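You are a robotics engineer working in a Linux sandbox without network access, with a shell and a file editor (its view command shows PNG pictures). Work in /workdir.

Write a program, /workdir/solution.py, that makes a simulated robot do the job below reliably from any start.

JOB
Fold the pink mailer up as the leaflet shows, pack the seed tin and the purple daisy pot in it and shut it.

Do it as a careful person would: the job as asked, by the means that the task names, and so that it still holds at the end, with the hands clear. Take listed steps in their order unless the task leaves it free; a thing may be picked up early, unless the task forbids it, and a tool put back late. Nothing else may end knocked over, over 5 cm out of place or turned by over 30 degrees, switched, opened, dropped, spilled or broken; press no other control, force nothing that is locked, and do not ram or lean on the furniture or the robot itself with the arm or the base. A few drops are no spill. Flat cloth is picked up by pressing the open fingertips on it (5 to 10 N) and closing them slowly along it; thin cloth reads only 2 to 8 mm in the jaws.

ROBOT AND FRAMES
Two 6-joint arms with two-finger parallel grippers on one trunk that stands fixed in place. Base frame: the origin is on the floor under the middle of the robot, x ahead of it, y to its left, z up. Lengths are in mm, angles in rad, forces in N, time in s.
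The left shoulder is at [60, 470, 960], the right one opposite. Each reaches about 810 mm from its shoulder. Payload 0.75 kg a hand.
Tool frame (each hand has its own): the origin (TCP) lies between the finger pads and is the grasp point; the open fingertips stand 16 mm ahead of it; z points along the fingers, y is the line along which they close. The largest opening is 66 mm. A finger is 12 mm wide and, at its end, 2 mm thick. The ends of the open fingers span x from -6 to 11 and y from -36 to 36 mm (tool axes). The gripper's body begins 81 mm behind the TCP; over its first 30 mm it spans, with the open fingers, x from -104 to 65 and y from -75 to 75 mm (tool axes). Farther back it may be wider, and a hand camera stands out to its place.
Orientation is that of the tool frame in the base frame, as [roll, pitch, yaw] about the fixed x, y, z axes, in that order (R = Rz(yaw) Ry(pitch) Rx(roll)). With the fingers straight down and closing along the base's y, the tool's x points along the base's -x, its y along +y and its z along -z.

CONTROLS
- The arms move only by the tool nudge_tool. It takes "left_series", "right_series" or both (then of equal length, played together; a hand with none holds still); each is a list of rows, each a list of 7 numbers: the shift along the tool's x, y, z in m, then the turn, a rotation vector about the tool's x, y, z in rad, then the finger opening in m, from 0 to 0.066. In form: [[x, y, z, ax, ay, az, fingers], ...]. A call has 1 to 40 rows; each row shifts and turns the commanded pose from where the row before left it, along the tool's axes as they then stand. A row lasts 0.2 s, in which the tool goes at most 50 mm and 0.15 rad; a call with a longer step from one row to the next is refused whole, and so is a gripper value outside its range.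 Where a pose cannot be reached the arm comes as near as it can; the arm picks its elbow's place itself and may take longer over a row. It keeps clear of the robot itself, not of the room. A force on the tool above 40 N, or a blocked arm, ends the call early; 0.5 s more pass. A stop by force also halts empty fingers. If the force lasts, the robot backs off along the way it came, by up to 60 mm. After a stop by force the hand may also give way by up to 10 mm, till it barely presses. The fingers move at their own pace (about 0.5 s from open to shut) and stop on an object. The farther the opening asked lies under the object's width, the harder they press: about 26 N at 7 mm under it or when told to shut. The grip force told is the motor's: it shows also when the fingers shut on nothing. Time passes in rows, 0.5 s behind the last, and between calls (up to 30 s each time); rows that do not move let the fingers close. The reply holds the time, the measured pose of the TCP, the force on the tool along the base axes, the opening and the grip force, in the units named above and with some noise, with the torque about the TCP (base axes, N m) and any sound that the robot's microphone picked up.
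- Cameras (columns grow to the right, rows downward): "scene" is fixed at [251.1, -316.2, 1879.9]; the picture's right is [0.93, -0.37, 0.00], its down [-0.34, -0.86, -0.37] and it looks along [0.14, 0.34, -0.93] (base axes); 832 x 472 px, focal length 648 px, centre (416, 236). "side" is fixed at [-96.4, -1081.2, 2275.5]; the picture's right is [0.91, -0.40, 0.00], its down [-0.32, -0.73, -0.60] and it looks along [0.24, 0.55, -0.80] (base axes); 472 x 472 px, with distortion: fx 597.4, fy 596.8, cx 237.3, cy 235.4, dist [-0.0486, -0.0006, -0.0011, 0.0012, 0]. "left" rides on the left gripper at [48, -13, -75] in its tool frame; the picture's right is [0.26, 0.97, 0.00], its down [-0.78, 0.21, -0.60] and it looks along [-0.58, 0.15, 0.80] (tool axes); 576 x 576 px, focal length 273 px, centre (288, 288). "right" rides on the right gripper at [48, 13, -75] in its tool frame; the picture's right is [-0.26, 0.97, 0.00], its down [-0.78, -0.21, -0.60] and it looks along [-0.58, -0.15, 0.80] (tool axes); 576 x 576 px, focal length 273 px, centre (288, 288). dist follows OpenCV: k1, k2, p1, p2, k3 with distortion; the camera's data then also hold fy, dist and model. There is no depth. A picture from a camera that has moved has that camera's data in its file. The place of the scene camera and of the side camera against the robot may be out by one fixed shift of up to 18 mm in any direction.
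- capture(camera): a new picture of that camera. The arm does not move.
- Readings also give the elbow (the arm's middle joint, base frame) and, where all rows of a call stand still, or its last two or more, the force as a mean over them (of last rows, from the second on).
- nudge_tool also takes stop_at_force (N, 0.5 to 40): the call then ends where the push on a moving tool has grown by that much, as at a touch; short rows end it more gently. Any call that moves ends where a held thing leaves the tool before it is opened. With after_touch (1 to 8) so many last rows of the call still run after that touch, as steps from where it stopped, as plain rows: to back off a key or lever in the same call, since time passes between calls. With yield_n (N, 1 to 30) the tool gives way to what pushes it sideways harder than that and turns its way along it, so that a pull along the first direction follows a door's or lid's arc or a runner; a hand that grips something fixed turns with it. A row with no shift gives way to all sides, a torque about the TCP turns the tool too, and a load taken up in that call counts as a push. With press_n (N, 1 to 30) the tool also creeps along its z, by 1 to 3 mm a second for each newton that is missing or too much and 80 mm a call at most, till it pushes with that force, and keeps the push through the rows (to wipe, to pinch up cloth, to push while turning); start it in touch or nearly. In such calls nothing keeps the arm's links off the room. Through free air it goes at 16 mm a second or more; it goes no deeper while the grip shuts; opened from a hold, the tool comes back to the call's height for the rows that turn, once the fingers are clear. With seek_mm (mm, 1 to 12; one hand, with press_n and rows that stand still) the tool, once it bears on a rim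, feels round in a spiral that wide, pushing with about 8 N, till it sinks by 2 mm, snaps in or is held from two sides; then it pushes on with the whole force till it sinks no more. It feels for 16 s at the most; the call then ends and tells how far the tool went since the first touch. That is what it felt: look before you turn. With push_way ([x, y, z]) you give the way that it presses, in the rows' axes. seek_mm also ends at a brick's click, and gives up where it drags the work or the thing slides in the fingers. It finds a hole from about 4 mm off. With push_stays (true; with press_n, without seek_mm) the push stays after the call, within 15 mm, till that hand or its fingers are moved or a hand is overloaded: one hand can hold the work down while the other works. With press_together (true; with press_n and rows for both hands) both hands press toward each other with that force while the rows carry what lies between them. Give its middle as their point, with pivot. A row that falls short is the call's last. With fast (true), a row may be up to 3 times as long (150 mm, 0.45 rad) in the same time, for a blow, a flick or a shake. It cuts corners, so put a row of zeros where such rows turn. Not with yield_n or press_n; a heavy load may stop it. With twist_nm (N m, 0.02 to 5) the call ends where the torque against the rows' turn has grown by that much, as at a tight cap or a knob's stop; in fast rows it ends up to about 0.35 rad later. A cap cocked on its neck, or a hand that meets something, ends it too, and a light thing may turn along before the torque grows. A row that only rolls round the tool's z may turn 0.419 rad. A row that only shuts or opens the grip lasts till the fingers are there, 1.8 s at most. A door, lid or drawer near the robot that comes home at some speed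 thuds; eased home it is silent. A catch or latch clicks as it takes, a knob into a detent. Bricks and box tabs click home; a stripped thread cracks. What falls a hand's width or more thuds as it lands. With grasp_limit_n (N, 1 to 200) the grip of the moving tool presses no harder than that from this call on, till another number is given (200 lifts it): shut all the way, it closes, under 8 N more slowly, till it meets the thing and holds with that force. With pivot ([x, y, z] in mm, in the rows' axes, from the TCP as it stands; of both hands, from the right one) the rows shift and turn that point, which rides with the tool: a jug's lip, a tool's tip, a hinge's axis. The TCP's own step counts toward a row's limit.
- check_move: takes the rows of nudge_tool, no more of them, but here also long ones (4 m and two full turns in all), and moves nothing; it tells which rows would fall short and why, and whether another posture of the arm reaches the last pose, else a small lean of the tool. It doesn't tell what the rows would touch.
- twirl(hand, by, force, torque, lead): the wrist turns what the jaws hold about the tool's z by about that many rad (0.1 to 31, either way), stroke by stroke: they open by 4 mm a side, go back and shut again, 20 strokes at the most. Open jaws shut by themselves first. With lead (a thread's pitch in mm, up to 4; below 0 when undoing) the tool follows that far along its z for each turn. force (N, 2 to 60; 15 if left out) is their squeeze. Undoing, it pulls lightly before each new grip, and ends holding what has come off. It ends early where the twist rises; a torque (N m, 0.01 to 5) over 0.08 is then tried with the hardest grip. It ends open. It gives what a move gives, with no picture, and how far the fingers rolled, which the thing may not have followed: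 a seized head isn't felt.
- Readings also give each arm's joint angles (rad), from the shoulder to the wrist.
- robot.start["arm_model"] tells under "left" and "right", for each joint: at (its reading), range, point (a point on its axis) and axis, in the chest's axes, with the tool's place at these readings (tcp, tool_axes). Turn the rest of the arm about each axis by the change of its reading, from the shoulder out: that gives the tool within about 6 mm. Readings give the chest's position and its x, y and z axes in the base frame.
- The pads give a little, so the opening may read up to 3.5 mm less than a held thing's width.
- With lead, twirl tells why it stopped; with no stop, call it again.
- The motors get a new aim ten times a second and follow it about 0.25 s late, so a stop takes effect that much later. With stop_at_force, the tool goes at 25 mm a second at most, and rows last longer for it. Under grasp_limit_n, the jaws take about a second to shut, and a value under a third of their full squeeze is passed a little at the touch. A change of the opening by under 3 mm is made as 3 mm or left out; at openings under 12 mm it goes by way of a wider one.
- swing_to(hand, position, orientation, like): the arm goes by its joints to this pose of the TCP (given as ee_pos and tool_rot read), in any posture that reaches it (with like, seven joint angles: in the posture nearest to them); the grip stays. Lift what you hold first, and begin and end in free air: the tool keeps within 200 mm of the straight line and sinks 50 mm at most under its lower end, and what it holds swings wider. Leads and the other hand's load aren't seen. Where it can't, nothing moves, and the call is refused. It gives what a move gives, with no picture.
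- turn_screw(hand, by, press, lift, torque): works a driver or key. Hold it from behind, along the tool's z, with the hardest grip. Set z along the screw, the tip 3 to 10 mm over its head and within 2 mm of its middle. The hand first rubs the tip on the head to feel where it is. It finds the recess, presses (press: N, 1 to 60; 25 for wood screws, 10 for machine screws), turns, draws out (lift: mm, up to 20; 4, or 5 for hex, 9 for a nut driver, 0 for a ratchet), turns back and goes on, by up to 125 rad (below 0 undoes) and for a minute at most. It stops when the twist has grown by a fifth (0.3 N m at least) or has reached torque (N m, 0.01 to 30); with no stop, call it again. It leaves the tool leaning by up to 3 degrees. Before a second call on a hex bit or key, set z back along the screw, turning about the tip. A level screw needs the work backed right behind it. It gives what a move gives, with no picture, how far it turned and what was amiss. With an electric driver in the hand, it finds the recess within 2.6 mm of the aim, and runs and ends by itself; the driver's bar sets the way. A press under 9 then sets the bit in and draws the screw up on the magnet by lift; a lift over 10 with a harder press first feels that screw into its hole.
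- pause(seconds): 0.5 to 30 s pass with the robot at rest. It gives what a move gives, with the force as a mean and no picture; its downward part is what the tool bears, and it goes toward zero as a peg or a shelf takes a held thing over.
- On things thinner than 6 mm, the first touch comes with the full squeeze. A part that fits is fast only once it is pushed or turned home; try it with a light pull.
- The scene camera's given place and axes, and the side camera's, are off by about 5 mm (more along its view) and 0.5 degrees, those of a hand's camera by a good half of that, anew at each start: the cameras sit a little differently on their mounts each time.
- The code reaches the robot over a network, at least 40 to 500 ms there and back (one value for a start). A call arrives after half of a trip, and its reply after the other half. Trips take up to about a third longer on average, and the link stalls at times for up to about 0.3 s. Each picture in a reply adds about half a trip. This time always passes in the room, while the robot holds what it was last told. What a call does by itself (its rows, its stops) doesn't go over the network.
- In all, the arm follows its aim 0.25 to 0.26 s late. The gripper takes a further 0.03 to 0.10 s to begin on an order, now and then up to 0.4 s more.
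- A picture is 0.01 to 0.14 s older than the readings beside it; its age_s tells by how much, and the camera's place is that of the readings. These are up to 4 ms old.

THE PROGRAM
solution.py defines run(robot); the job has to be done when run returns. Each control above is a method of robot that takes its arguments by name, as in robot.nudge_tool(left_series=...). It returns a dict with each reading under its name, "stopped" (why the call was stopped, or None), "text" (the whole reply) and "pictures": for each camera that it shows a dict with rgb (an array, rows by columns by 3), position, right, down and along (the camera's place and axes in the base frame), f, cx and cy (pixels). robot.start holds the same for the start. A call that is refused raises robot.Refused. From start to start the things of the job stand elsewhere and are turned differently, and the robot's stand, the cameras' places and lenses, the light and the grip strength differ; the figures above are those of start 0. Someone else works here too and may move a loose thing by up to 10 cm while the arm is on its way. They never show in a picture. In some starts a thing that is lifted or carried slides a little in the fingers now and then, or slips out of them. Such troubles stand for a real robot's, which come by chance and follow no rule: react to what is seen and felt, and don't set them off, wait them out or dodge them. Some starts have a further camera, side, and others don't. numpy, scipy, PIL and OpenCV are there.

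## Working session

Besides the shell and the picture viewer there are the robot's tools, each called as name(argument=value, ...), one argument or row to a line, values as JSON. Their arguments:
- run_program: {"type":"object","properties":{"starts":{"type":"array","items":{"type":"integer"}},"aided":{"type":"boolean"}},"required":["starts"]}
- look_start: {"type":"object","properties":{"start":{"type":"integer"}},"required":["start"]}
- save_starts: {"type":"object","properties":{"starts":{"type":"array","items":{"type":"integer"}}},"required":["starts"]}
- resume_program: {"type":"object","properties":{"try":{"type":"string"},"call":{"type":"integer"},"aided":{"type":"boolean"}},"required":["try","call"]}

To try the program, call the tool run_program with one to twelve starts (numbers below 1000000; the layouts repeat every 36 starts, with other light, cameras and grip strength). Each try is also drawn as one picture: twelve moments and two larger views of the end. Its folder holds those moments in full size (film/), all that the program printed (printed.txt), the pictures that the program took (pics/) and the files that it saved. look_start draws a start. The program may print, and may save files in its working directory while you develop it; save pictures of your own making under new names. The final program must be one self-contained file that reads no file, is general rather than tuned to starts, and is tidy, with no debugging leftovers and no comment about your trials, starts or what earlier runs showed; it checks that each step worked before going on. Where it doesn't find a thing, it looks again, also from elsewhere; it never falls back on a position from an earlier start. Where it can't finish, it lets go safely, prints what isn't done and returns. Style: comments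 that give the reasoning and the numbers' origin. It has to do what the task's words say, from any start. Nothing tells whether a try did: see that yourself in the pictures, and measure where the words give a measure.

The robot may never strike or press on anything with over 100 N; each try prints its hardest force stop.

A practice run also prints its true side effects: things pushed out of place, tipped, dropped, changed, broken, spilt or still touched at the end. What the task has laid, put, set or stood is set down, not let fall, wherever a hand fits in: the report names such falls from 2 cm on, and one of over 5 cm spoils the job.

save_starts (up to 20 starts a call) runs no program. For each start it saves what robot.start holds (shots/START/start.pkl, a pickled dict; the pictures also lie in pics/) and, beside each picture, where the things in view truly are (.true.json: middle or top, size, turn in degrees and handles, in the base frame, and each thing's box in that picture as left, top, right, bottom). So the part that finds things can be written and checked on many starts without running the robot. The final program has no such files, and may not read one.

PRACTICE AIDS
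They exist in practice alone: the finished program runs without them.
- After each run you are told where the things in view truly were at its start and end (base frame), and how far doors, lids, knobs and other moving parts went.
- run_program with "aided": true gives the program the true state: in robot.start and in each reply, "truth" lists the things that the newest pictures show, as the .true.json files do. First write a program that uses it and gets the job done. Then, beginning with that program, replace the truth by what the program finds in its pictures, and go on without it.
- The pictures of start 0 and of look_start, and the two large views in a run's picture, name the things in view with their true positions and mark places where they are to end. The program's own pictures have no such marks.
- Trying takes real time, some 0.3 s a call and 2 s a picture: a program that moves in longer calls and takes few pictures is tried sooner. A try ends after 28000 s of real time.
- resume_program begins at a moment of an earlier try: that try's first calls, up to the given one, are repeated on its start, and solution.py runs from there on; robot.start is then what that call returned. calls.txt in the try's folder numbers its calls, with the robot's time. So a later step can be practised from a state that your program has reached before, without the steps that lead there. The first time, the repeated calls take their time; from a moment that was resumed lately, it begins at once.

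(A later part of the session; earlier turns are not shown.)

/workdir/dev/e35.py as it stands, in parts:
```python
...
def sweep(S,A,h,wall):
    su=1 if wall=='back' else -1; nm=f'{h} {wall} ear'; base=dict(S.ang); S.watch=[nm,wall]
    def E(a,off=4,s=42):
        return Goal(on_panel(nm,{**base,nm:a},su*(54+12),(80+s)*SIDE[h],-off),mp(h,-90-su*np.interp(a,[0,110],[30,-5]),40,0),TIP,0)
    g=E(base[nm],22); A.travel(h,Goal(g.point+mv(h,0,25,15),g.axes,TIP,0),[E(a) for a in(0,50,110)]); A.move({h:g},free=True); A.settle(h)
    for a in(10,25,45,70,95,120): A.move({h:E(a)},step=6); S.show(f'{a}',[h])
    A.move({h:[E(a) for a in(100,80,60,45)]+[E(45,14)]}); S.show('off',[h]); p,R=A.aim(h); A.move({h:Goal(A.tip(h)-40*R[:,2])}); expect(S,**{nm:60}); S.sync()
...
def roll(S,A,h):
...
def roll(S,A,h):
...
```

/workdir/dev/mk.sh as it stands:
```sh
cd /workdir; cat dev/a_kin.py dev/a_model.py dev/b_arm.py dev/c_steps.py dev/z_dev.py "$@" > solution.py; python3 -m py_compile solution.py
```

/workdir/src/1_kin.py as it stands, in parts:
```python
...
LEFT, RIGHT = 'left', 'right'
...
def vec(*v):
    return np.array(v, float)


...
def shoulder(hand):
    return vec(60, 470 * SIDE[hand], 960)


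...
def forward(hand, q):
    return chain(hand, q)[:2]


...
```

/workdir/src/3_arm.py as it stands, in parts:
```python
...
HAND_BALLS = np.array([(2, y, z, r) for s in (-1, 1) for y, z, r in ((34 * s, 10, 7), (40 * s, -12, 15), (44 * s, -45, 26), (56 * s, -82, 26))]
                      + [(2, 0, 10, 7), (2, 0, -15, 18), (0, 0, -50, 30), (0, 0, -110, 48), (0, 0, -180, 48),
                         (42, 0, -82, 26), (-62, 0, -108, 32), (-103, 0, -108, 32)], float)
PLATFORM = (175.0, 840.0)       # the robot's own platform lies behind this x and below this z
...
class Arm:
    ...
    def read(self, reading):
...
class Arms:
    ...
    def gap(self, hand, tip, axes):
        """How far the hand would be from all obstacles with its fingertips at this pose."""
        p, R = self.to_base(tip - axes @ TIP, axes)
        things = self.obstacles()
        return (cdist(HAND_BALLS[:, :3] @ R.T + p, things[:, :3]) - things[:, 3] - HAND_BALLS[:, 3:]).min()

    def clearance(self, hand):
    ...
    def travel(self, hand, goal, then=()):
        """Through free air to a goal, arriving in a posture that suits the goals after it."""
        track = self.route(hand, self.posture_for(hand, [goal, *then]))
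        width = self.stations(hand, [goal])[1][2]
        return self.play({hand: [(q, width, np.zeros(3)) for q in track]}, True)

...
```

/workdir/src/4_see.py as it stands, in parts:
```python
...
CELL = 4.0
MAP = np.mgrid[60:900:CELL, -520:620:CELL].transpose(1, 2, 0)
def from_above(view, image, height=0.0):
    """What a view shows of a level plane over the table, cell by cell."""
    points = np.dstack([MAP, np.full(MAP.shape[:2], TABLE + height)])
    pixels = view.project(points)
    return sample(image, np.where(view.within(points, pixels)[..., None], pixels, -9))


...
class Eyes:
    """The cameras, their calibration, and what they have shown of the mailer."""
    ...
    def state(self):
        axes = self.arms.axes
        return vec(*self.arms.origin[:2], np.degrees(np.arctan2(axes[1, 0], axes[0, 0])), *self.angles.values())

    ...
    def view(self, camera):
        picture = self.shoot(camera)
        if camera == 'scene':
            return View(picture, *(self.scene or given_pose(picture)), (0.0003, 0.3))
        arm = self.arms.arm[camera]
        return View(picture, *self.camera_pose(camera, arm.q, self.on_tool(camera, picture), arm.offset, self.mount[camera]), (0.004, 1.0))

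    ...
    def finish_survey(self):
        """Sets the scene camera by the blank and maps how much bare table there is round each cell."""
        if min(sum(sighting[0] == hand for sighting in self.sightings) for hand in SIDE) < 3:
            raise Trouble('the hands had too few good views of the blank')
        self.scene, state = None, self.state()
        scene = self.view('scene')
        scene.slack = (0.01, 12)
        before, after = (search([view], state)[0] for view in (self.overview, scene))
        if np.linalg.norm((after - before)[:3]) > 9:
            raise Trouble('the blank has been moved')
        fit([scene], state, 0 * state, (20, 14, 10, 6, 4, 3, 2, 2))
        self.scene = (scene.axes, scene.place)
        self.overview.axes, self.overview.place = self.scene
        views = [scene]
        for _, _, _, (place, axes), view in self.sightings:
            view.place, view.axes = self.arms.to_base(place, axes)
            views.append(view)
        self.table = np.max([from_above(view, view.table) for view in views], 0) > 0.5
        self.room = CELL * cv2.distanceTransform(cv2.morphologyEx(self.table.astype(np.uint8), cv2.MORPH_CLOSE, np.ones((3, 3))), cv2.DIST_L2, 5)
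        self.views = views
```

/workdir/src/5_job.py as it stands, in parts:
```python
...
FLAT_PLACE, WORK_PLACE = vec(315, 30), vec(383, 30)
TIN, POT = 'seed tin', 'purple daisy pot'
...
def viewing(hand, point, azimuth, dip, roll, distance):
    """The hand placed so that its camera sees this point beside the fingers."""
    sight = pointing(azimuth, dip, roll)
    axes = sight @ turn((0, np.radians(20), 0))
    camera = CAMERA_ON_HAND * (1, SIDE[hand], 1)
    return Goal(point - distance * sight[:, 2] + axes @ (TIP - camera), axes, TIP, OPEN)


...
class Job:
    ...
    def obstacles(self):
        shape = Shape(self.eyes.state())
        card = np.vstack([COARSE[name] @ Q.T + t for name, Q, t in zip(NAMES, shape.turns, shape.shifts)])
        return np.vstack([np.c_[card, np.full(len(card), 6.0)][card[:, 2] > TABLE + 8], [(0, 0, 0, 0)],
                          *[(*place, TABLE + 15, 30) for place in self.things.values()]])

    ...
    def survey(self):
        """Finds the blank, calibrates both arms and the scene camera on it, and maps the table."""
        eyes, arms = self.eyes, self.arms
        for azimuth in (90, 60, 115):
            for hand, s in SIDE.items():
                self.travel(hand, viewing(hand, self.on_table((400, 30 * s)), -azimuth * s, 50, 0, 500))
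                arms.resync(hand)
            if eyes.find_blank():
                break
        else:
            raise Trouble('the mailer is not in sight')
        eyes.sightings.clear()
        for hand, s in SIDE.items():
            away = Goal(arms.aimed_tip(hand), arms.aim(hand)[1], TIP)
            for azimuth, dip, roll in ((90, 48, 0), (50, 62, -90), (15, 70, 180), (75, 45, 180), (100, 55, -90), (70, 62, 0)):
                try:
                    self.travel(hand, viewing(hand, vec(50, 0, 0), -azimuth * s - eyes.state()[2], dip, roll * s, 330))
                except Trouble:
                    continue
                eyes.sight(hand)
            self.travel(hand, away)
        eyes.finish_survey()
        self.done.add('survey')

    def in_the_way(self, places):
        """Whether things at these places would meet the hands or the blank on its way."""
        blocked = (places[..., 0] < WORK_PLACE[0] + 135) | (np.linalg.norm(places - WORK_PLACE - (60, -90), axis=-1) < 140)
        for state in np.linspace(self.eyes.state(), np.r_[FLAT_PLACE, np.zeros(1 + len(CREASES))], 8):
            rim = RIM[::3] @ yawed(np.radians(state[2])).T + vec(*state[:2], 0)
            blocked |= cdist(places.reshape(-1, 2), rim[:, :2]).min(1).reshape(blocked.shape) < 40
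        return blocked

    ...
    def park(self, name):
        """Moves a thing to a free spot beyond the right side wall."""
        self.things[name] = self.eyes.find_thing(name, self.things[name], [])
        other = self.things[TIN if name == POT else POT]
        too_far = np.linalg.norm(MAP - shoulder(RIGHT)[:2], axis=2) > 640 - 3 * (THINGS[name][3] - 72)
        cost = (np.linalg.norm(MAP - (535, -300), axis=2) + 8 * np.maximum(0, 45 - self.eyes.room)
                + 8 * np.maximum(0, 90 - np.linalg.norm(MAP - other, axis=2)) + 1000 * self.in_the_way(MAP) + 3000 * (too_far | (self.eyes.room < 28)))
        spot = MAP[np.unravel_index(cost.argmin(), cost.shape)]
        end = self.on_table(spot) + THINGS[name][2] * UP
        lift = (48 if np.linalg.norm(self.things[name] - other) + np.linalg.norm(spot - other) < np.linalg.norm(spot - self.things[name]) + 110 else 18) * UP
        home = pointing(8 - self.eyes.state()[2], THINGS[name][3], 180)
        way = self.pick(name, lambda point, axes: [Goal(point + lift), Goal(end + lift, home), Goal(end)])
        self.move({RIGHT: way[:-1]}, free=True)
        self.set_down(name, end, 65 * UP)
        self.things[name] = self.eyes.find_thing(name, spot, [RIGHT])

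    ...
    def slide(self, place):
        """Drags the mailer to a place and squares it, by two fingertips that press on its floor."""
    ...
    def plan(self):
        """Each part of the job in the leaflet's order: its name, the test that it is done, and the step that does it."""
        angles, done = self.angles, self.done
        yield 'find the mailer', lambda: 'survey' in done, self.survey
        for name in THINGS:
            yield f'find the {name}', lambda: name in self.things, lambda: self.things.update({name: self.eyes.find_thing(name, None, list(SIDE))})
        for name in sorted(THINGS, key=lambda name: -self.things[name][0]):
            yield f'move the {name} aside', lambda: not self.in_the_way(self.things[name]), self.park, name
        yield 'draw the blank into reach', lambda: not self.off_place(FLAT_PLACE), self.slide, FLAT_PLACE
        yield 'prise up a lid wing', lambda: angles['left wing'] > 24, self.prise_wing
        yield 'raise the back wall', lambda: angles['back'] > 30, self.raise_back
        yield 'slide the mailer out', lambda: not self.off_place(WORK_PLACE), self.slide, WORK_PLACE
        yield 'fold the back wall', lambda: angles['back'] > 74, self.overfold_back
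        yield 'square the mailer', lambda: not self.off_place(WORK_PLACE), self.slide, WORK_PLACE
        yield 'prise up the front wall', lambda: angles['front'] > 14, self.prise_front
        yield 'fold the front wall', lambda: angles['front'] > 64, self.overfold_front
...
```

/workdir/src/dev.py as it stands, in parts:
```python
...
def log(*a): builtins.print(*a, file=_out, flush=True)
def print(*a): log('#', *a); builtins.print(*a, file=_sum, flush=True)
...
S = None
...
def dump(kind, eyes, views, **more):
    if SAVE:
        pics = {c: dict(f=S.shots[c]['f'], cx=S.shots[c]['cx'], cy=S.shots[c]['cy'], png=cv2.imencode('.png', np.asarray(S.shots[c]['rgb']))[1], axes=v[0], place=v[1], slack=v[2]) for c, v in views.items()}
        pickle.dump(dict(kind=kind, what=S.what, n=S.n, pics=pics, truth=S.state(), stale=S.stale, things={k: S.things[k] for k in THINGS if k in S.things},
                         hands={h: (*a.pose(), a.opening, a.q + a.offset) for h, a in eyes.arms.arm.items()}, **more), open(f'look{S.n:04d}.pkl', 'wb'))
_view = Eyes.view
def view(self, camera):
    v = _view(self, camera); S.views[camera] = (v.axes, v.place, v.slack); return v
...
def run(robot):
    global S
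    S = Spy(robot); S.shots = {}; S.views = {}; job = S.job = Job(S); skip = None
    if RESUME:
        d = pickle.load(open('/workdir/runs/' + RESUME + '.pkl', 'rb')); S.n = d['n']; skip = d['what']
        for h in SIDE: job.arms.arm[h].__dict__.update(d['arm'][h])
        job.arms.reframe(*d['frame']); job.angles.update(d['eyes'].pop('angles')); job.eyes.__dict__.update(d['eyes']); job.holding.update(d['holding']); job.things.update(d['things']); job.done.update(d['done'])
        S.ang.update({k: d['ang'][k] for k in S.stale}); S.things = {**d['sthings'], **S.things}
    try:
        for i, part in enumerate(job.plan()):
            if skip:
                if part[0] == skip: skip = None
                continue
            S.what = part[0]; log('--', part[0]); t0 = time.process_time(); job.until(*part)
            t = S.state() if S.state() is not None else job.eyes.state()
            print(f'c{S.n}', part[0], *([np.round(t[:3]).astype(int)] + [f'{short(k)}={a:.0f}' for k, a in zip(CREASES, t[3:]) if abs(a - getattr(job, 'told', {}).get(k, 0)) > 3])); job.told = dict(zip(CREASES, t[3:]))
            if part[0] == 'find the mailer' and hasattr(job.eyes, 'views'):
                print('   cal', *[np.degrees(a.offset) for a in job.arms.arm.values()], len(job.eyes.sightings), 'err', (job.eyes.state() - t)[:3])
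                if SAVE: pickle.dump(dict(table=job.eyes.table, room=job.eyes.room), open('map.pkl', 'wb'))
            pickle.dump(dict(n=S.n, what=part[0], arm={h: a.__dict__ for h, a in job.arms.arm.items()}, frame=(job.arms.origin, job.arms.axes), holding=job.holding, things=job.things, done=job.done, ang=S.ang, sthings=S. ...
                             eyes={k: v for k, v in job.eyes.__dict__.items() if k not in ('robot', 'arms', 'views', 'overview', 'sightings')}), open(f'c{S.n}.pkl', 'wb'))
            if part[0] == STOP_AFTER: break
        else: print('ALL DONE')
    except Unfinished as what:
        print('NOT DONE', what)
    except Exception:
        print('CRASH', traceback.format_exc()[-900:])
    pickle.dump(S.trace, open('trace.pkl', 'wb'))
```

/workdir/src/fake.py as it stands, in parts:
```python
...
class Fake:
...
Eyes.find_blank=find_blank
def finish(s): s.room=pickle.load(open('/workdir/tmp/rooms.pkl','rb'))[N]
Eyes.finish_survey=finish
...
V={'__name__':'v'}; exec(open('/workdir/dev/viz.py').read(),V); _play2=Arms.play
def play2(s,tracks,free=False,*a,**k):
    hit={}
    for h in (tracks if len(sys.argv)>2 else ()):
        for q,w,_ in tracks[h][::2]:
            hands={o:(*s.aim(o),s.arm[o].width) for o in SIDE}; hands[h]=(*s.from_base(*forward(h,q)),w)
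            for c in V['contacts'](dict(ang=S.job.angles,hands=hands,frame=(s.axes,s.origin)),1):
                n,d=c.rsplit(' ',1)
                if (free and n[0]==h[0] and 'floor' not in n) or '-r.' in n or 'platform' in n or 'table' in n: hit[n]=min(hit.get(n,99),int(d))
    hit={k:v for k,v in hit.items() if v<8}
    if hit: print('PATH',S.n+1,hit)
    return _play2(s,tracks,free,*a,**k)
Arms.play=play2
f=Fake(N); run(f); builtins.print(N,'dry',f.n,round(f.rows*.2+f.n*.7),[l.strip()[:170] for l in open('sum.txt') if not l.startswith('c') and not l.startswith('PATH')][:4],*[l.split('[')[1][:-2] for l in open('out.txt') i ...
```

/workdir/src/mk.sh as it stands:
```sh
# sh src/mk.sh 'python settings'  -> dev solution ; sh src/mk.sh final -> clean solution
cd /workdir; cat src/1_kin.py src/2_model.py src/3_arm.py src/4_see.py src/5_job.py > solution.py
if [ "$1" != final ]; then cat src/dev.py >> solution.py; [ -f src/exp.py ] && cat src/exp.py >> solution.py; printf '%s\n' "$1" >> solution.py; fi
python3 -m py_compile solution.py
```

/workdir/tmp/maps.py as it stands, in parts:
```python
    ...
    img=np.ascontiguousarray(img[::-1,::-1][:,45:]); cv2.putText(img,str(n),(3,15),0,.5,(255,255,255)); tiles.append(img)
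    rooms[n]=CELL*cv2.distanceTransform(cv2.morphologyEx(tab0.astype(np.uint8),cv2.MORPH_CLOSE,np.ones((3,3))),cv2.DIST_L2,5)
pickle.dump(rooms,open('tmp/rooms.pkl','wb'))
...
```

```bash
cd /workdir; cat >> src/fake.py <<'E'
if os.environ.get('SWEEP'):
    pickle.dump(SW,open('/workdir/tmp/sweep.pkl','wb'))
E
python3 - <<'E'
s=open('/workdir/src/fake.py').read()
s=s.replace("    hit={}\n","    hit={}\n    if RIGHT in tracks and not any(w in S.what for w in ('find','aside','pack')):\n        for q,w,_ in tracks[RIGHT]: SW.append((S.what,free,*forward(RIGHT,q),w))\n")
s=s.replace("def play2(","SW=[]\ndef play2(")
open('/workdir/src/fake.py','w').write(s)
E
sh src/mk.sh ''; SWEEP=1 python3 src/fake.py 21; cat > tmp/sw.py <<'E'
import pickle,numpy as np
V={'__name__':'v'}; exec(open('/workdir/dev/viz.py').read(),V)
from scipy.spatial import cKDTree
SW=pickle.load(open('/workdir/tmp/sweep.pkl','rb')); pts=[]; names=[]
rng=np.random.default_rng(0)
for what,free,p,R,w in SW:
    for k,X in V['hand_parts']('right',w).items():
        X=X@R.T+p
        if X[:,2].min()<800:
            i,j=np.triu_indices(len(X)); Y=np.vstack([X[i]+(X[j]-X[i])*t for t in (0,.25,.5,.75,1)]); Y=Y[Y[:,2]<800]; pts.append(Y); names+=[(what,free)]*len(Y)
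pts=np.vstack(pts)
for nm,r,h in (('tin',25,18),('pot',21,36)):
    m=pts[:,2]<740+h+10; T=cKDTree(pts[m][:,:2]); N=[n for n,k in zip(names,m) if k]; print(nm); who=set()
    for x in range(640,199,-20):
        row=''
        for y in range(-40,-341,-20):
            d,i=T.query((x,y)); row+='%4d'%(d-r) if d-r<30 else '   .'
            if d-r<10 and (x>470 or y<-240): who.add(N[i])
        print(x,row)
    print('   ',''.join('%4d'%-y for y in range(-40,-341,-20)),who)
E
python3 tmp/sw.py
```

```text
21 dry 286 802 ['ALL DONE']  536. -192.  611. -109.
tin
640    .   .   .   .   .   .   .   .   .   .   .   .   .   .   .   .
620    .   .   .   .   .   .   .   .   .   .   .   .   .   .   .   .
600    .   .   .   .   .   .   .   .   .   .   .   .   .   .   .   .
580    .   .   .   .   .   .   .   .   .   .   .   .   .   .   .   .
560   12  12  15  25  27  28  29  23  25   .   .   .   .   .   .   .
540   -7  -7  -2  13   7   9  12   3   7  20   .   .   .   .   .   .
520  -24 -22 -10   2 -11  -7  -1 -15  -7  10  27   .   .   .   .   .
500  -16 -22  -3 -10 -24 -15  -3 -21 -17   0  19   .   .   .   .   .
480    2  -3 -12 -22 -23 -22 -10 -21 -17   0  19   .   .   .   .   .
460  -15 -22 -23 -24 -24 -23 -14 -20 -18   1  21   .   .   .   .   .
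440  -22 -14 -16 -24 -23 -22 -21 -22 -17   2  10  10  10  17   .   .
420  -13 -16 -21 -24 -24 -24 -24 -23 -12  -9  -9  -9  -9   3  21   .
400  -24 -24 -24 -24 -24 -18 -21 -24 -24 -24 -24 -24 -18   0  14  21
380  -22 -21 -23 -17  -6   0 -13 -22 -24 -24 -23 -23 -14 -10  -5   7
360  -24 -24 -24 -22 -16  -7  -4  -7 -17 -24 -22 -23 -23 -23 -18   1
340  -22 -20 -20 -24 -24 -24 -24 -22 -14 -15 -11 -21 -23 -21  -7   8
320  -24 -18 -16 -24 -24 -23 -23 -23 -20  -3   6  -1  -3  -3   2  18
300  -14 -21 -24 -24 -24 -24 -23 -23 -22 -13   3  18  16  16  19   .
280    3  -4 -11 -21 -24 -23 -14 -22 -11 -11   4  23   .   .   .   .
260  -10   9   6  -8 -21 -18 -16 -22 -13   4  16   .   .   .   .   .
240   -6  12  19   5  -9  -9 -22 -22 -11   6  25   .   .   .   .   .
220    1  19   .  19   8   1  -9 -15  -1  16   .   .   .   .   .   .
200   16  29   .   .  27  17   7   3  12  26   .   .   .   .   .   .
      40  60  80 100 120 140 160 180 200 220 240 260 280 300 320 340 {('raise the back wall', False), ('fold the right side wall', True), ('prise up a lid wing', True), ('fold the right side wall', False), ('fold the right back ear', True), ('prise up a lid wing', False), ('fold the right back ear', False)}
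pot
640    .   .   .   .   .   .   .   .   .   .   .   .   .   .   .   .
620    .   .   .   .   .   .   .   .   .   .   .   .   .   .   .   .
600    .   .   .   .   .   .   .   .   .   .   .   .   .   .   .   .
580    .   .   .   .   .   .   .   .   .   .   .   .   .   .   .   .
560   10  12  14  18  22  13  14  18  20  24   .   .   .   .   .   .
540   -9  -7  -4   0   5  -4  -4   1   0   6  20   .   .   .   .   .
520  -20 -18 -20 -12 -14 -19 -17 -11 -17  -7   9  26   .   .   .   .
500  -12 -18 -18 -11 -20 -19 -20 -18 -20 -17   0  18   .   .   .   .
480    2  -5 -12 -20 -20 -20 -20 -18 -19 -10   1  13  11  11  16  27
460  -14 -20 -20 -20 -20 -20 -19 -19 -20 -11  -2  -3  -8  -8   0  16
440  -19 -19 -20 -20 -20 -20 -19 -18 -18 -16 -10  -7 -14 -14  -5  14
420  -20 -20 -20 -20 -20 -20 -20 -20 -20 -18 -10 -11 -11  -7   8  22
400  -20 -20 -20 -20 -20 -20 -19 -20 -20 -20 -20 -20 -19 -12   7  22
380  -20 -20 -20 -20 -20 -19 -19 -20 -20 -20 -20 -20 -19  -7  -2   5
360  -20 -20 -20 -20 -20 -20 -20 -14 -20 -20 -20 -20 -19 -19 -19  -3
340  -20 -20 -20 -20 -20 -20 -20 -19 -14 -12 -14 -18 -19 -20 -17   1
320  -20 -20 -18 -20 -20 -20 -20 -20 -19 -17 -10   0  -2  -1  -1   9
300  -17 -20 -20 -20 -20 -20 -20 -20 -20 -20 -11   8  17  18  18  24
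280   -5  -5 -15 -19 -20 -20 -20 -19 -18 -14  -9   9  29   .   .   .
260  -11  -4 -18 -17 -18 -19 -19 -18 -18  -6   7  19   .   .   .   .
240  -17  -8 -15 -10 -15 -17 -19 -19 -20 -10   8  27   .   .   .   .
220  -20  -1   2   3   3   0  -6 -15 -16   0  17   .   .   .   .   .
200   -1   7  21  22  22  17  11   2   2  12  27   .   .   .   .   .
      40  60  80 100 120 140 160 180 200 220 240 260 280 300 320 340 {('raise the back wall', False), ('fold the right side wall', True), ('prise up a lid wing', True), ('fold the right side wall', False), ('fold the right back ear', True), ('fold the right front ear', True), ('prise up a lid wing', False), ('fold the right back ear', False)}
```

```bash
cd /workdir; python3 - <<'E'
s=open('src/5_job.py').read()
s=s.replace("""        blocked = (places[..., 0] < WORK_PLACE[0] + 135) | (np.linalg.norm(places - WORK_PLACE - (60, -90), axis=-1) < 140)
""","""        u, v = np.moveaxis(places - WORK_PLACE, -1, 0)
        blocked = u < np.interp(v, [-320, -245, -130, -60], [125, 167, 167, 215]) - margin
""")
s=s.replace("def in_the_way(self, places):","def in_the_way(self, places, margin=0):")
s=s.replace(".reshape(blocked.shape) < 40",".reshape(blocked.shape) < 42 - margin")
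s=s.replace("lambda: not self.in_the_way(self.things[name]), self.park","lambda: not self.in_the_way(self.things[name], 7), self.park")
a=s.index("        too_far = "); b=s.index("        spot = MAP[")
s=s[:a]+"""        # The pot is taken at a flatter dip, so it can stand farther out than the tin.
        wish, reach = ((555, -260), 618) if name == TIN else ((660, -260), 655)
        cost = (np.linalg.norm(MAP - wish, axis=2) + 5 * np.maximum(0, 45 - self.eyes.room) + 1000 * self.in_the_way(MAP)
                + np.maximum(0, 90 - np.linalg.norm(MAP - other, axis=2)) ** 2 / 3
                + 3000 * ((np.linalg.norm(MAP - shoulder(RIGHT)[:2], axis=2) > reach) | (self.eyes.room < 28)))
"""+s[b:]
open('src/5_job.py','w').write(s)
s=open('src/3_arm.py').read()
s=s.replace("""        things = self.obstacles()
        return (cdist(HAND_BALLS[:, :3] @ R.T + p, things[:, :3]) - things[:, 3] - HAND_BALLS[:, 3:]).min()
""","""        things, X = self.obstacles(), HAND_BALLS[:, :3] @ R.T + p
        gaps = np.c_[cdist(X, things[:, :3]) - things[:, 3], np.maximum(X[:, 0] - PLATFORM[0], X[:, 2] - PLATFORM[1])]
        return (gaps - HAND_BALLS[:, 3:]).min()
""")
open('src/3_arm.py','w').write(s)
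s=open('src/fake.py').read()
s=s.replace("*[l.split('[')[1][:-2] for l in open('out.txt') if 'THING' in l][2:][2::3][:2])","getattr(S.job,'at',''))")
s=s.replace("f=Fake(N);","_slide=Job.slide\ndef slide(s,p):\n    if not hasattr(s,'at'): s.at=f'{s.things[TIN]} {s.things[POT]} {np.linalg.norm(s.things[TIN]-s.things[POT]):.0f}'\n    _slide(s,p)\nJob.slide=slide\nf=Fake(N);")
open('src/fake.py','w').write(s)
E
cat > src/all.sh <<'E'
export OMP_NUM_THREADS=1 OPENBLAS_NUM_THREADS=1; cd /workdir
(for n in $(seq 0 2 35); do D=a python3 src/fake.py $n $1; grep PATH tmp/drya/sum.txt; done > tmp/d0.txt 2>&1 &  for n in $(seq 1 2 35); do D=b python3 src/fake.py $n $1;  grep PATH tmp/dryb/sum.txt; done > tmp/d1.txt 2>&1; wait); cat tmp/d0.txt tmp/d1.txt | sed 's/.JUMP[^,]*]\x27//' | cut -c1-200
E
sh src/mk.sh 'STOP_AFTER="draw the blank into reach"'; sh src/all.sh p
```

```text
0 dry 40 128 [] [ 552. -160.] [ 636. -160.] 84
2 dry 43 132 [] [ 552. -256.] [ 660. -252.] 108
4 dry 42 134 [] [ 552. -152.] [ 624. -200.] 87
6 dry 42 128 [] [ 556. -260.] [ 660. -260.] 104
8 dry 41 132 [] [ 552. -220.] [ 660. -216.] 108
10 dry 41 123 [] [ 556. -184.] [ 648. -184.] 92
12 dry 33 110 [] [ 578. -105.] [ 660. -260.] 175
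14 dry 42 127 [] [ 572. -252.] [ 660. -252.] 88
16 dry 42 128 [] [ 556. -260.] [ 660. -260.] 104
PATH 8 {'l.d405-platform': 2}
18 dry 42 127 [] [ 556. -260.] [ 660. -260.] 104
PATH 8 {'l.d405-platform': -1}
PATH 15 {'r.d405-platform': -1}
PATH 30 {'r.d405-platform': 3}
PATH 31 {'r.d405-platform': 3}
20 dry 42 126 [] [ 536. -260.] [ 624. -264.] 88
22 dry 42 126 [] [ 556. -260.] [ 660. -260.] 104
24 dry 33 110 [] [ 602. -224.] [ 676. -248.] 78
26 dry 43 136 [] [ 556. -180.] [ 648. -184.] 92
28 dry 33 109 [] [ 548. -232.] [ 577. -155.] 82
30 dry 43 133 [] [ 556. -208.] [ 660. -216.] 104
32 dry 32 112 [] [603. -82.] [ 640. -172.] 97
34 dry 33 111 [] [ 556. -256.] [ 553. -164.] 92
1 dry 32 115 [] [ 590. -151.] [ 660. -228.] 104
3 dry 41 127 [] [ 552. -164.] [ 636. -164.] 84
5 dry 34 117 [] [ 561. -218.] [ 660. -260.] 108
7 dry 33 118 [] [ 556. -260.] [ 637. -179.] 115
9 dry 40 123 [] [ 560. -228.] [ 660. -228.] 100
11 dry 41 134 [] [ 556. -216.] [ 648. -212.] 92
13 dry 43 134 [] [ 552. -112.] [ 628. -144.] 82
15 dry 42 127 [] [ 556. -256.] [ 660. -268.] 105
17 dry 39 118 [] [ 556. -260.] [ 660. -260.] 104
19 dry 40 122 [] [ 572. -124.] [ 644. -188.] 96
21 dry 34 117 [] [ 556. -192.] [ 611. -109.] 100
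23 dry 43 135 [] [ 556. -204.] [ 656. -204.] 100
25 dry 41 131 [] [ 556. -164.] [ 640. -168.] 84
27 dry 32 112 [] [ 552. -256.] [ 583. -173.] 89
29 dry 43 136 [] [ 560. -244.] [ 660. -252.] 100
31 dry 43 134 [] [ 556. -260.] [ 660. -260.] 104
PATH 31 {'r.d405-platform': 5}
PATH 32 {'r.d405-platform': 5}
33 dry 29 103 [] [ 549. -132.] [ 640. -172.] 99
35 dry 43 137 [] [ 556. -260.] [ 660. -260.] 104
```

```bash
cd /workdir; python3 - <<'E'
s=open('src/5_job.py').read()
a=s.index("        cost = (np.linalg.norm(MAP - wish"); b=s.index("        spot = MAP[")
s=s[:a]+"""        room = self.eyes.room(self.things.values())
        beside = np.roll(room, -15, axis=1)         # the hand is wide, and the leaflet stands to the left
        cost = (np.linalg.norm(MAP - wish, axis=2) + 5 * np.maximum(0, 45 - room) + 4 * np.maximum(0, 35 - beside)
                + np.maximum(0, 90 - np.linalg.norm(MAP - other, axis=2)) ** 2 / 3 + 1000 * self.in_the_way(MAP)
                + 3000 * ((np.linalg.norm(MAP - shoulder(RIGHT)[:2], axis=2) > reach) | (room < 28)))
"""+s[b:]
s=s.replace("((660, -260), 655)","((645, -280), 655)")
s=s.replace("""                try:
                    self.travel(hand, viewing(hand, vec(50, 0, 0), -azimuth * s - eyes.state()[2], dip, roll * s, 330))
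                except Trouble:
                    continue
                eyes.sight(hand)
""","""                goal = viewing(hand, vec(50, 0, 0), -azimuth * s - eyes.state()[2], dip, roll * s, 330)
                try:
                    if arms.gap(hand, goal.point, goal.axes) > 25:
                        self.travel(hand, goal)
                        eyes.sight(hand)
                except Trouble:
                    continue
""")
open('src/5_job.py','w').write(s)
s=open('src/4_see.py').read()
a=s.index("        self.table = np.max([from_above")
s=s[:a]+"""        self.bare = np.max([from_above(view, np.maximum(view.table, view.card)) for view in views], 0) > 0.5
        self.views = views

    def room(self, things):
        \"\"\"For each cell, how far it is to the table's edge or to anything but the mailer and these things.\"\"\"
        for place in things:
            self.bare |= np.linalg.norm(MAP - place, axis=2) < 32
        return CELL * cv2.distanceTransform(cv2.morphologyEx(self.bare.astype(np.uint8), cv2.MORPH_CLOSE, np.ones((5, 5))), cv2.DIST_L2, 5)
"""
s=s.replace("and maps how much bare table there is round each cell.","and maps where the table is bare.")
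open('src/4_see.py','w').write(s)
s=open('tmp/maps.py').read().replace("rooms[n]=CELL*cv2.distanceTransform(cv2.morphologyEx(tab0.astype(np.uint8),cv2.MORPH_CLOSE,np.ones((3,3))),cv2.DIST_L2,5)","rooms[n]=tab")
open('tmp/maps.py','w').write(s)
s=open('src/fake.py').read().replace("s.room=pickle","s.bare=pickle"); open('src/fake.py','w').write(s)
s=open('src/dev.py').read().replace("dict(table=job.eyes.table, room=job.eyes.room)","dict(bare=job.eyes.bare)")
s=s.replace("""_view = Eyes.view
""","""_sight = Eyes.sight
def sight(self, hand):
    ok = _sight(self, hand); S.views = {}
    if ok: v = self.sightings[-1][4]; dump('sight', self, {hand: (v.axes, v.place, v.slack)}, after=self.state(), sighting=self.sightings[-1][:4])
    log(S.n, 'SIGHT', hand, ok, self.state()[:3], np.degrees(self.arms.arm[hand].offset)); return ok
Eyes.sight = sight
_view = Eyes.view
""")
open('src/dev.py','w').write(s)
E
python3 tmp/maps.py; sh src/mk.sh 'STOP_AFTER="draw the blank into reach"'; sh src/all.sh | cut -d' ' -f1,5- | paste - - - 
```

```text
0 [] [ 552. -160.] [ 636. -160.] 84	2 [] [ 552. -256.] [ 644. -252.] 92	4 [] [ 552. -196.] [ 644. -196.] 92
6 [] [ 556. -260.] [ 644. -280.] 90	8 [] [ 552. -220.] [ 644. -216.] 92	10 [] [ 552. -184.] [ 644. -184.] 92
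12 [] [ 578. -105.] [ 644. -276.] 183	14 [] [ 552. -248.] [ 644. -252.] 92	16 [] [ 556. -260.] [ 644. -280.] 90
18 [] [ 556. -260.] [ 644. -308.] 100	20 [] [ 556. -260.] [ 644. -276.] 89	22 [] [ 556. -260.] [ 644. -280.] 90
24 [] [ 602. -224.] [ 676. -248.] 78	26 [] [ 556. -180.] [ 648. -184.] 92	28 [] [ 544. -232.] [ 577. -155.] 84
30 [] [ 552. -208.] [ 644. -216.] 92	32 [] [603. -82.] [ 644. -176.] 103	34 [] [ 556. -256.] [ 553. -164.] 92
1 [] [ 590. -151.] [ 644. -228.] 94	3 [] [ 552. -164.] [ 636. -164.] 84	5 [] [ 561. -218.] [ 644. -280.] 104
7 [] [ 556. -260.] [ 637. -179.] 115	9 [] [ 552. -228.] [ 644. -228.] 92	11 [] [ 552. -216.] [ 644. -212.] 92
13 [] [ 552. -112.] [ 628. -144.] 82	15 [] [ 556. -256.] [ 612. -188.] 88	17 [] [ 556. -260.] [ 644. -260.] 88
19 [] [ 572. -124.] [ 644. -188.] 96	21 [] [ 556. -192.] [ 611. -109.] 100	23 [] [ 552. -204.] [ 644. -204.] 92
25 [] [ 556. -164.] [ 640. -168.] 84	27 [] [ 552. -256.] [ 583. -173.] 89	29 [] [ 560. -244.] [ 652. -252.] 92
31 [] [ 556. -260.] [ 644. -272.] 89	33 [] [ 549. -132.] [ 640. -172.] 99	35 [] [ 556. -260.] [ 644. -276.] 89
```

```bash
cd /workdir; sh src/mk.sh 'CHUNK=4'
```

```text
(no output)
```

run_program(
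  starts=[21],
  aided=true,
)

```text
start 21: the program ran to its end; ended at 12 s after 5 calls; force stops 0; side effects: none; picture: runs/061_start21/film.png
truly, at the start (base frame, mm): pink mailer middle [344.0, 71.0, 741.0], turned -89.0 degrees; seed tin middle [460.0, -129.0, 749.0], turned 55.0 degrees; pink mailer inside top [348.0, 71.0, 743.0], turned -89.0 degrees; purple daisy pot middle [611.0, -109.0, 758.0], turned -142.0 degrees; pink mailer left back ear middle [427.0, 176.0, 741.0], turned to 0.0 degrees (shut 90.0, open 0.0); pink mailer left outer wall middle [342.0, 187.0, 741.0], turned to -0.0 degrees (shut 90.0, open 0.0); pink mailer left wall top middle [341.0, 223.0, 741.0], turned to 0.0 degrees (shut 90.0, open 0.0); pink mailer back wall middle [430.0, 73.0, 741.0], turned to -0.0 degrees (shut 90.0, open 0.0); pink mailer left inner wall middle [341.0, 258.0, 741.0], turned to 0.0 degrees (shut 90.0, open 0.0); pink mailer left front ear middle [257.0, 174.0, 741.0], turned to -0.0 degrees (shut 90.0, open 0.0); pink mailer left lid wing middle [514.0, 170.0, 741.0], turned to 0.0 degrees (shut 90.0, open 0.0); pink mailer front wall middle [258.0, 70.0, 741.0], turned to -0.0 degrees (shut 90.0, open 0.0); pink mailer lid middle [515.0, 74.0, 741.0], turned to -0.0 degrees (shut 90.0, open 0.0); pink mailer right back ear middle [430.0, -31.0, 741.0], turned to 0.0 degrees (shut 90.0, open 0.0); pink mailer right outer wall middle [345.0, -45.0, 741.0], turned to -0.0 degrees (shut 90.0, open 0.0); pink mailer right lid wing middle [517.0, -22.0, 741.0], turned to 0.0 degrees (shut 90.0, open 0.0)
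truly, at the end (base frame, mm): pink mailer middle [344.0, 71.0, 741.0], turned -89.0 degrees; seed tin middle [460.0, -129.0, 749.0], turned 55.0 degrees; pink mailer inside top [348.0, 71.0, 743.0], turned -89.0 degrees; purple daisy pot middle [611.0, -109.0, 758.0], turned -142.0 degrees; pink mailer left inner wall middle [341.0, 258.0, 741.0], turned to 0.0 degrees (shut 90.0, open 0.0); pink mailer left wall top middle [341.0, 223.0, 741.0], turned to 0.0 degrees (shut 90.0, open 0.0); pink mailer left back ear middle [427.0, 176.0, 741.0], turned to 0.0 degrees (shut 90.0, open 0.0); pink mailer left outer wall middle [342.0, 187.0, 741.0], turned to -0.0 degrees (shut 90.0, open 0.0); pink mailer right inner wall middle [347.0, -116.0, 741.0], turned to 0.0 degrees (shut 90.0, open 0.0); pink mailer left lid wing middle [514.0, 170.0, 741.0], turned to 0.0 degrees (shut 90.0, open 0.0); pink mailer right wall top middle [346.0, -80.0, 741.0], turned to 0.0 degrees (shut 90.0, open 0.0); pink mailer left front ear middle [257.0, 174.0, 741.0], turned to -0.0 degrees (shut 90.0, open 0.0); pink mailer back wall middle [430.0, 73.0, 741.0], turned to -0.0 degrees (shut 90.0, open 0.0); pink mailer right outer wall middle [345.0, -45.0, 741.0], turned to -0.0 degrees (shut 90.0, open 0.0); pink mailer right back ear middle [430.0, -31.0, 741.0], turned to 0.0 degrees (shut 90.0, open 0.0); pink mailer lid middle [515.0, 74.0, 741.0], turned to -0.0 degrees (shut 90.0, open 0.0)
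truly, parts that move: pink mailer left back ear turns from 90 (shut) to 0 (open) degrees: 0 at the start, 0 to 0 on the way, 0 at the end; pink mailer left outer wall turns from 90 (shut) to 0 (open) degrees: -0 at the start, -0 to -0 on the way, -0 at the end; pink mailer left wall top turns from 90 (shut) to 0 (open) degrees: 0 at the start, 0 to 0 on the way, 0 at the end; pink mailer back wall turns from 90 (shut) to 0 (open) degrees: -0 at the start, -0 to -0 on the way, -0 at the end; pink mailer left inner wall turns from 90 (shut) to 0 (open) degrees: 0 at the start, 0 to 0 on the way, 0 at the end; pink mailer left front ear turns from 90 (shut) to 0 (open) degrees: -0 at the start, -0 to -0 on the way, -0 at the end; pink mailer left lid wing turns from 90 (shut) to 0 (open) degrees: 0 at the start, 0 to 0 on the way, 0 at the end; pink mailer front wall turns from 90 (shut) to 0 (open) degrees: -0 at the start, -0 to -0 on the way, -0 at the end
```

```bash
cd /workdir; cat runs/061_start21/sum.txt; cat runs/061_start21/calls.txt | cut -c1-200
```

```text
CRASH ey
    if eyes.find_blank():
       ~~~~~~~~~~~~~~~^^
  File "solution.py", line 817, in find_blank
    views = [self.view(camera) for camera in cameras]
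             ~~~~~~~~~^^^^^^^^
  File "solution.py", line 1643, in view
    v = _view(self, camera); S.views[camera] = (v.axes, v.place, v.slack); return v
  File "solution.py", line 772, in view
    picture = self.shoot(camera)
  File "solution.py", line 1628, in shoot
    p = _shoot(self, camera); S.shots[camera] = p; return p
  File "solution.py", line 761, in shoot
    return self.arms.take(self.robot.capture(camera=camera))['pictures'][camera]
           ~~~~~~~~~~~~~~^^^^^^^^^^^^^^^^^^^^^^^^^^^^^^^^^^^
  File "solution.py", line 330, in take
    arm.read(reply)
    ~~~~~~~~^^^^^^^
  File "solution.py", line 269, in read
    p = np.array(reading[h + '_ee_pos'], float)
                 ~~~~~~~^^^^^^^^^^^^^^^
KeyError: 'left_ee_pos'

1 5.0 s nudge_tool
2 6.1 s swing_to
3 10.6 s nudge_tool
4 11.7 s swing_to
5 12.1 s capture
```

```bash
cd /workdir; sed -i "s/return self.arms.take(self.robot.capture(camera=camera))\['pictures'\]\[camera\]/return self.robot.capture(camera=camera)['pictures'][camera]/" src/4_see.py; sh src/mk.sh 'CHUNK=4'
```

```text
(no output)
```

run_program(
  starts=[21],
  aided=true,
)

```text
start 21: the program ran to its end; ended at 722 s after 387 calls; force stops 0; side effects: gift box front is still touched; gift box right side is still touched; picture: runs/062_start21/film.png
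truly, at the start (base frame, mm): pink mailer middle [344.0, 71.0, 741.0], turned -89.0 degrees; seed tin middle [460.0, -129.0, 749.0], turned 55.0 degrees; pink mailer inside top [348.0, 71.0, 743.0], turned -89.0 degrees; purple daisy pot middle [611.0, -109.0, 758.0], turned -142.0 degrees; pink mailer left back ear middle [427.0, 176.0, 741.0], turned to 0.0 degrees (shut 90.0, open 0.0); pink mailer left outer wall middle [342.0, 187.0, 741.0], turned to -0.0 degrees (shut 90.0, open 0.0); pink mailer left wall top middle [341.0, 223.0, 741.0], turned to 0.0 degrees (shut 90.0, open 0.0); pink mailer back wall middle [430.0, 73.0, 741.0], turned to -0.0 degrees (shut 90.0, open 0.0); pink mailer left inner wall middle [341.0, 258.0, 741.0], turned to 0.0 degrees (shut 90.0, open 0.0); pink mailer left front ear middle [257.0, 174.0, 741.0], turned to -0.0 degrees (shut 90.0, open 0.0); pink mailer left lid wing middle [514.0, 170.0, 741.0], turned to 0.0 degrees (shut 90.0, open 0.0); pink mailer front wall middle [258.0, 70.0, 741.0], turned to -0.0 degrees (shut 90.0, open 0.0); pink mailer lid middle [515.0, 74.0, 741.0], turned to -0.0 degrees (shut 90.0, open 0.0); pink mailer right back ear middle [430.0, -31.0, 741.0], turned to 0.0 degrees (shut 90.0, open 0.0); pink mailer right outer wall middle [345.0, -45.0, 741.0], turned to -0.0 degrees (shut 90.0, open 0.0); pink mailer right lid wing middle [517.0, -22.0, 741.0], turned to 0.0 degrees (shut 90.0, open 0.0)
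truly, at the end (base frame, mm): pink mailer middle [469.0, -34.0, 742.0], turned -126.0 degrees; seed tin middle [556.0, -205.0, 749.0], turned 54.0 degrees; pink mailer inside top [472.0, -36.0, 743.0], turned -126.0 degrees; purple daisy pot middle [611.0, -109.0, 758.0], turned -142.0 degrees; pink mailer right wall top middle [379.0, -156.0, 741.0], turned to 0.9 degrees (shut 90.0, open 0.0); pink mailer right outer wall middle [401.0, -127.0, 741.0], turned to -0.1 degrees (shut 90.0, open 0.0); pink mailer right inner wall middle [359.0, -185.0, 742.0], turned to -0.0 degrees (shut 90.0, open 0.0); pink mailer right front ear middle [350.0, -76.0, 768.0], turned to 0.8 degrees (shut 90.0, open 0.0); pink mailer front wall middle [411.0, 9.0, 768.0], turned to 56.3 degrees (shut 90.0, open 0.0); pink mailer right back ear middle [459.0, -154.0, 772.0], turned to -9.8 degrees (shut 90.0, open 0.0); pink mailer back wall middle [517.0, -69.0, 774.0], turned to 81.0 degrees (shut 90.0, open 0.0); pink mailer right lid wing middle [471.0, -154.0, 858.0], turned to 0.1 degrees (shut 90.0, open 0.0); pink mailer lid middle [527.0, -76.0, 858.0], turned to -0.0 degrees (shut 90.0, open 0.0); pink mailer left front ear middle [473.0, 92.0, 767.0], turned to 0.1 degrees (shut 90.0, open 0.0); pink mailer left outer wall middle [537.0, 60.0, 742.0], turned to 0.0 degrees (shut 90.0, open 0.0); pink mailer left back ear middle [581.0, 13.0, 772.0], turned to -9.8 degrees (shut 90.0, open 0.0)
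truly, parts that move: pink mailer left back ear turns from 90 (shut) to 0 (open) degrees: 0 at the start, -18.3 to 0.1 on the way, -9.8 at the end; pink mailer left outer wall turns from 90 (shut) to 0 (open) degrees: -0 at the start, -0 to 0.2 on the way, 0 at the end; pink mailer left wall top turns from 90 (shut) to 0 (open) degrees: 0 at the start, 0 to 0 on the way, 0 at the end; pink mailer back wall turns from 90 (shut) to 0 (open) degrees: -0 at the start, -0 to 147.9 on the way, 81 at the end; pink mailer left inner wall turns from 90 (shut) to 0 (open) degrees: 0 at the start, 0 to 0 on the way, 0 at the end; pink mailer left front ear turns from 90 (shut) to 0 (open) degrees: -0 at the start, -0 to 0.2 on the way, 0.1 at the end; pink mailer left lid wing turns from 90 (shut) to 0 (open) degrees: 0 at the start, -2.6 to 58.6 on the way, 8.2 at the end; pink mailer front wall turns from 90 (shut) to 0 (open) degrees: -0 at the start, -0 to 65.5 on the way, 56.3 at the end
```

```bash
cd /workdir; cat runs/062_start21/sum.txt | cut -c1-220
```

```text
c34 find the mailer [344  71   1]
   cal [ 0.1 -0.1 -0.1  0.9  0.1 -4.1] [ 0.9  0.   0.4 -3.4  0.8 -0.3] 12 err [-2.7 -4.1 -0.1]
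c37 find the seed tin [344  71   1]
c40 find the purple daisy pot [344  71   1]
c40 move the purple daisy pot aside [344  71   1]
c64 move the seed tin aside [344  71   1]
c99 draw the blank into reach [315  31   1]
c125 prise up a lid wing [317  31   1] LW=28
c158 raise the back wall [318  32   1] back=32
c179 slide the mailer out [379  36   1] back=29
c215 fold the back wall [369  37  -3] back=86 LBE=-10 LW=8 RBE=-10
c233 square the mailer [387  23  -3] back=83
c301 prise up the front wall [469 -34 -36] front=32
trying again to fold the front wall: the left arm cannot reach [-25.6 -59.5  71.6] None
trying again to fold the front wall: the left arm cannot reach [-25.6 -59.5  71.6] None
trying again to fold the front wall: the left arm cannot reach [-25.6 -59.5  71.6] None
trying again to fold the front wall: the left arm cannot reach [-25.6 -59.5  71.6] None
NOT DONE fold the front wall
```

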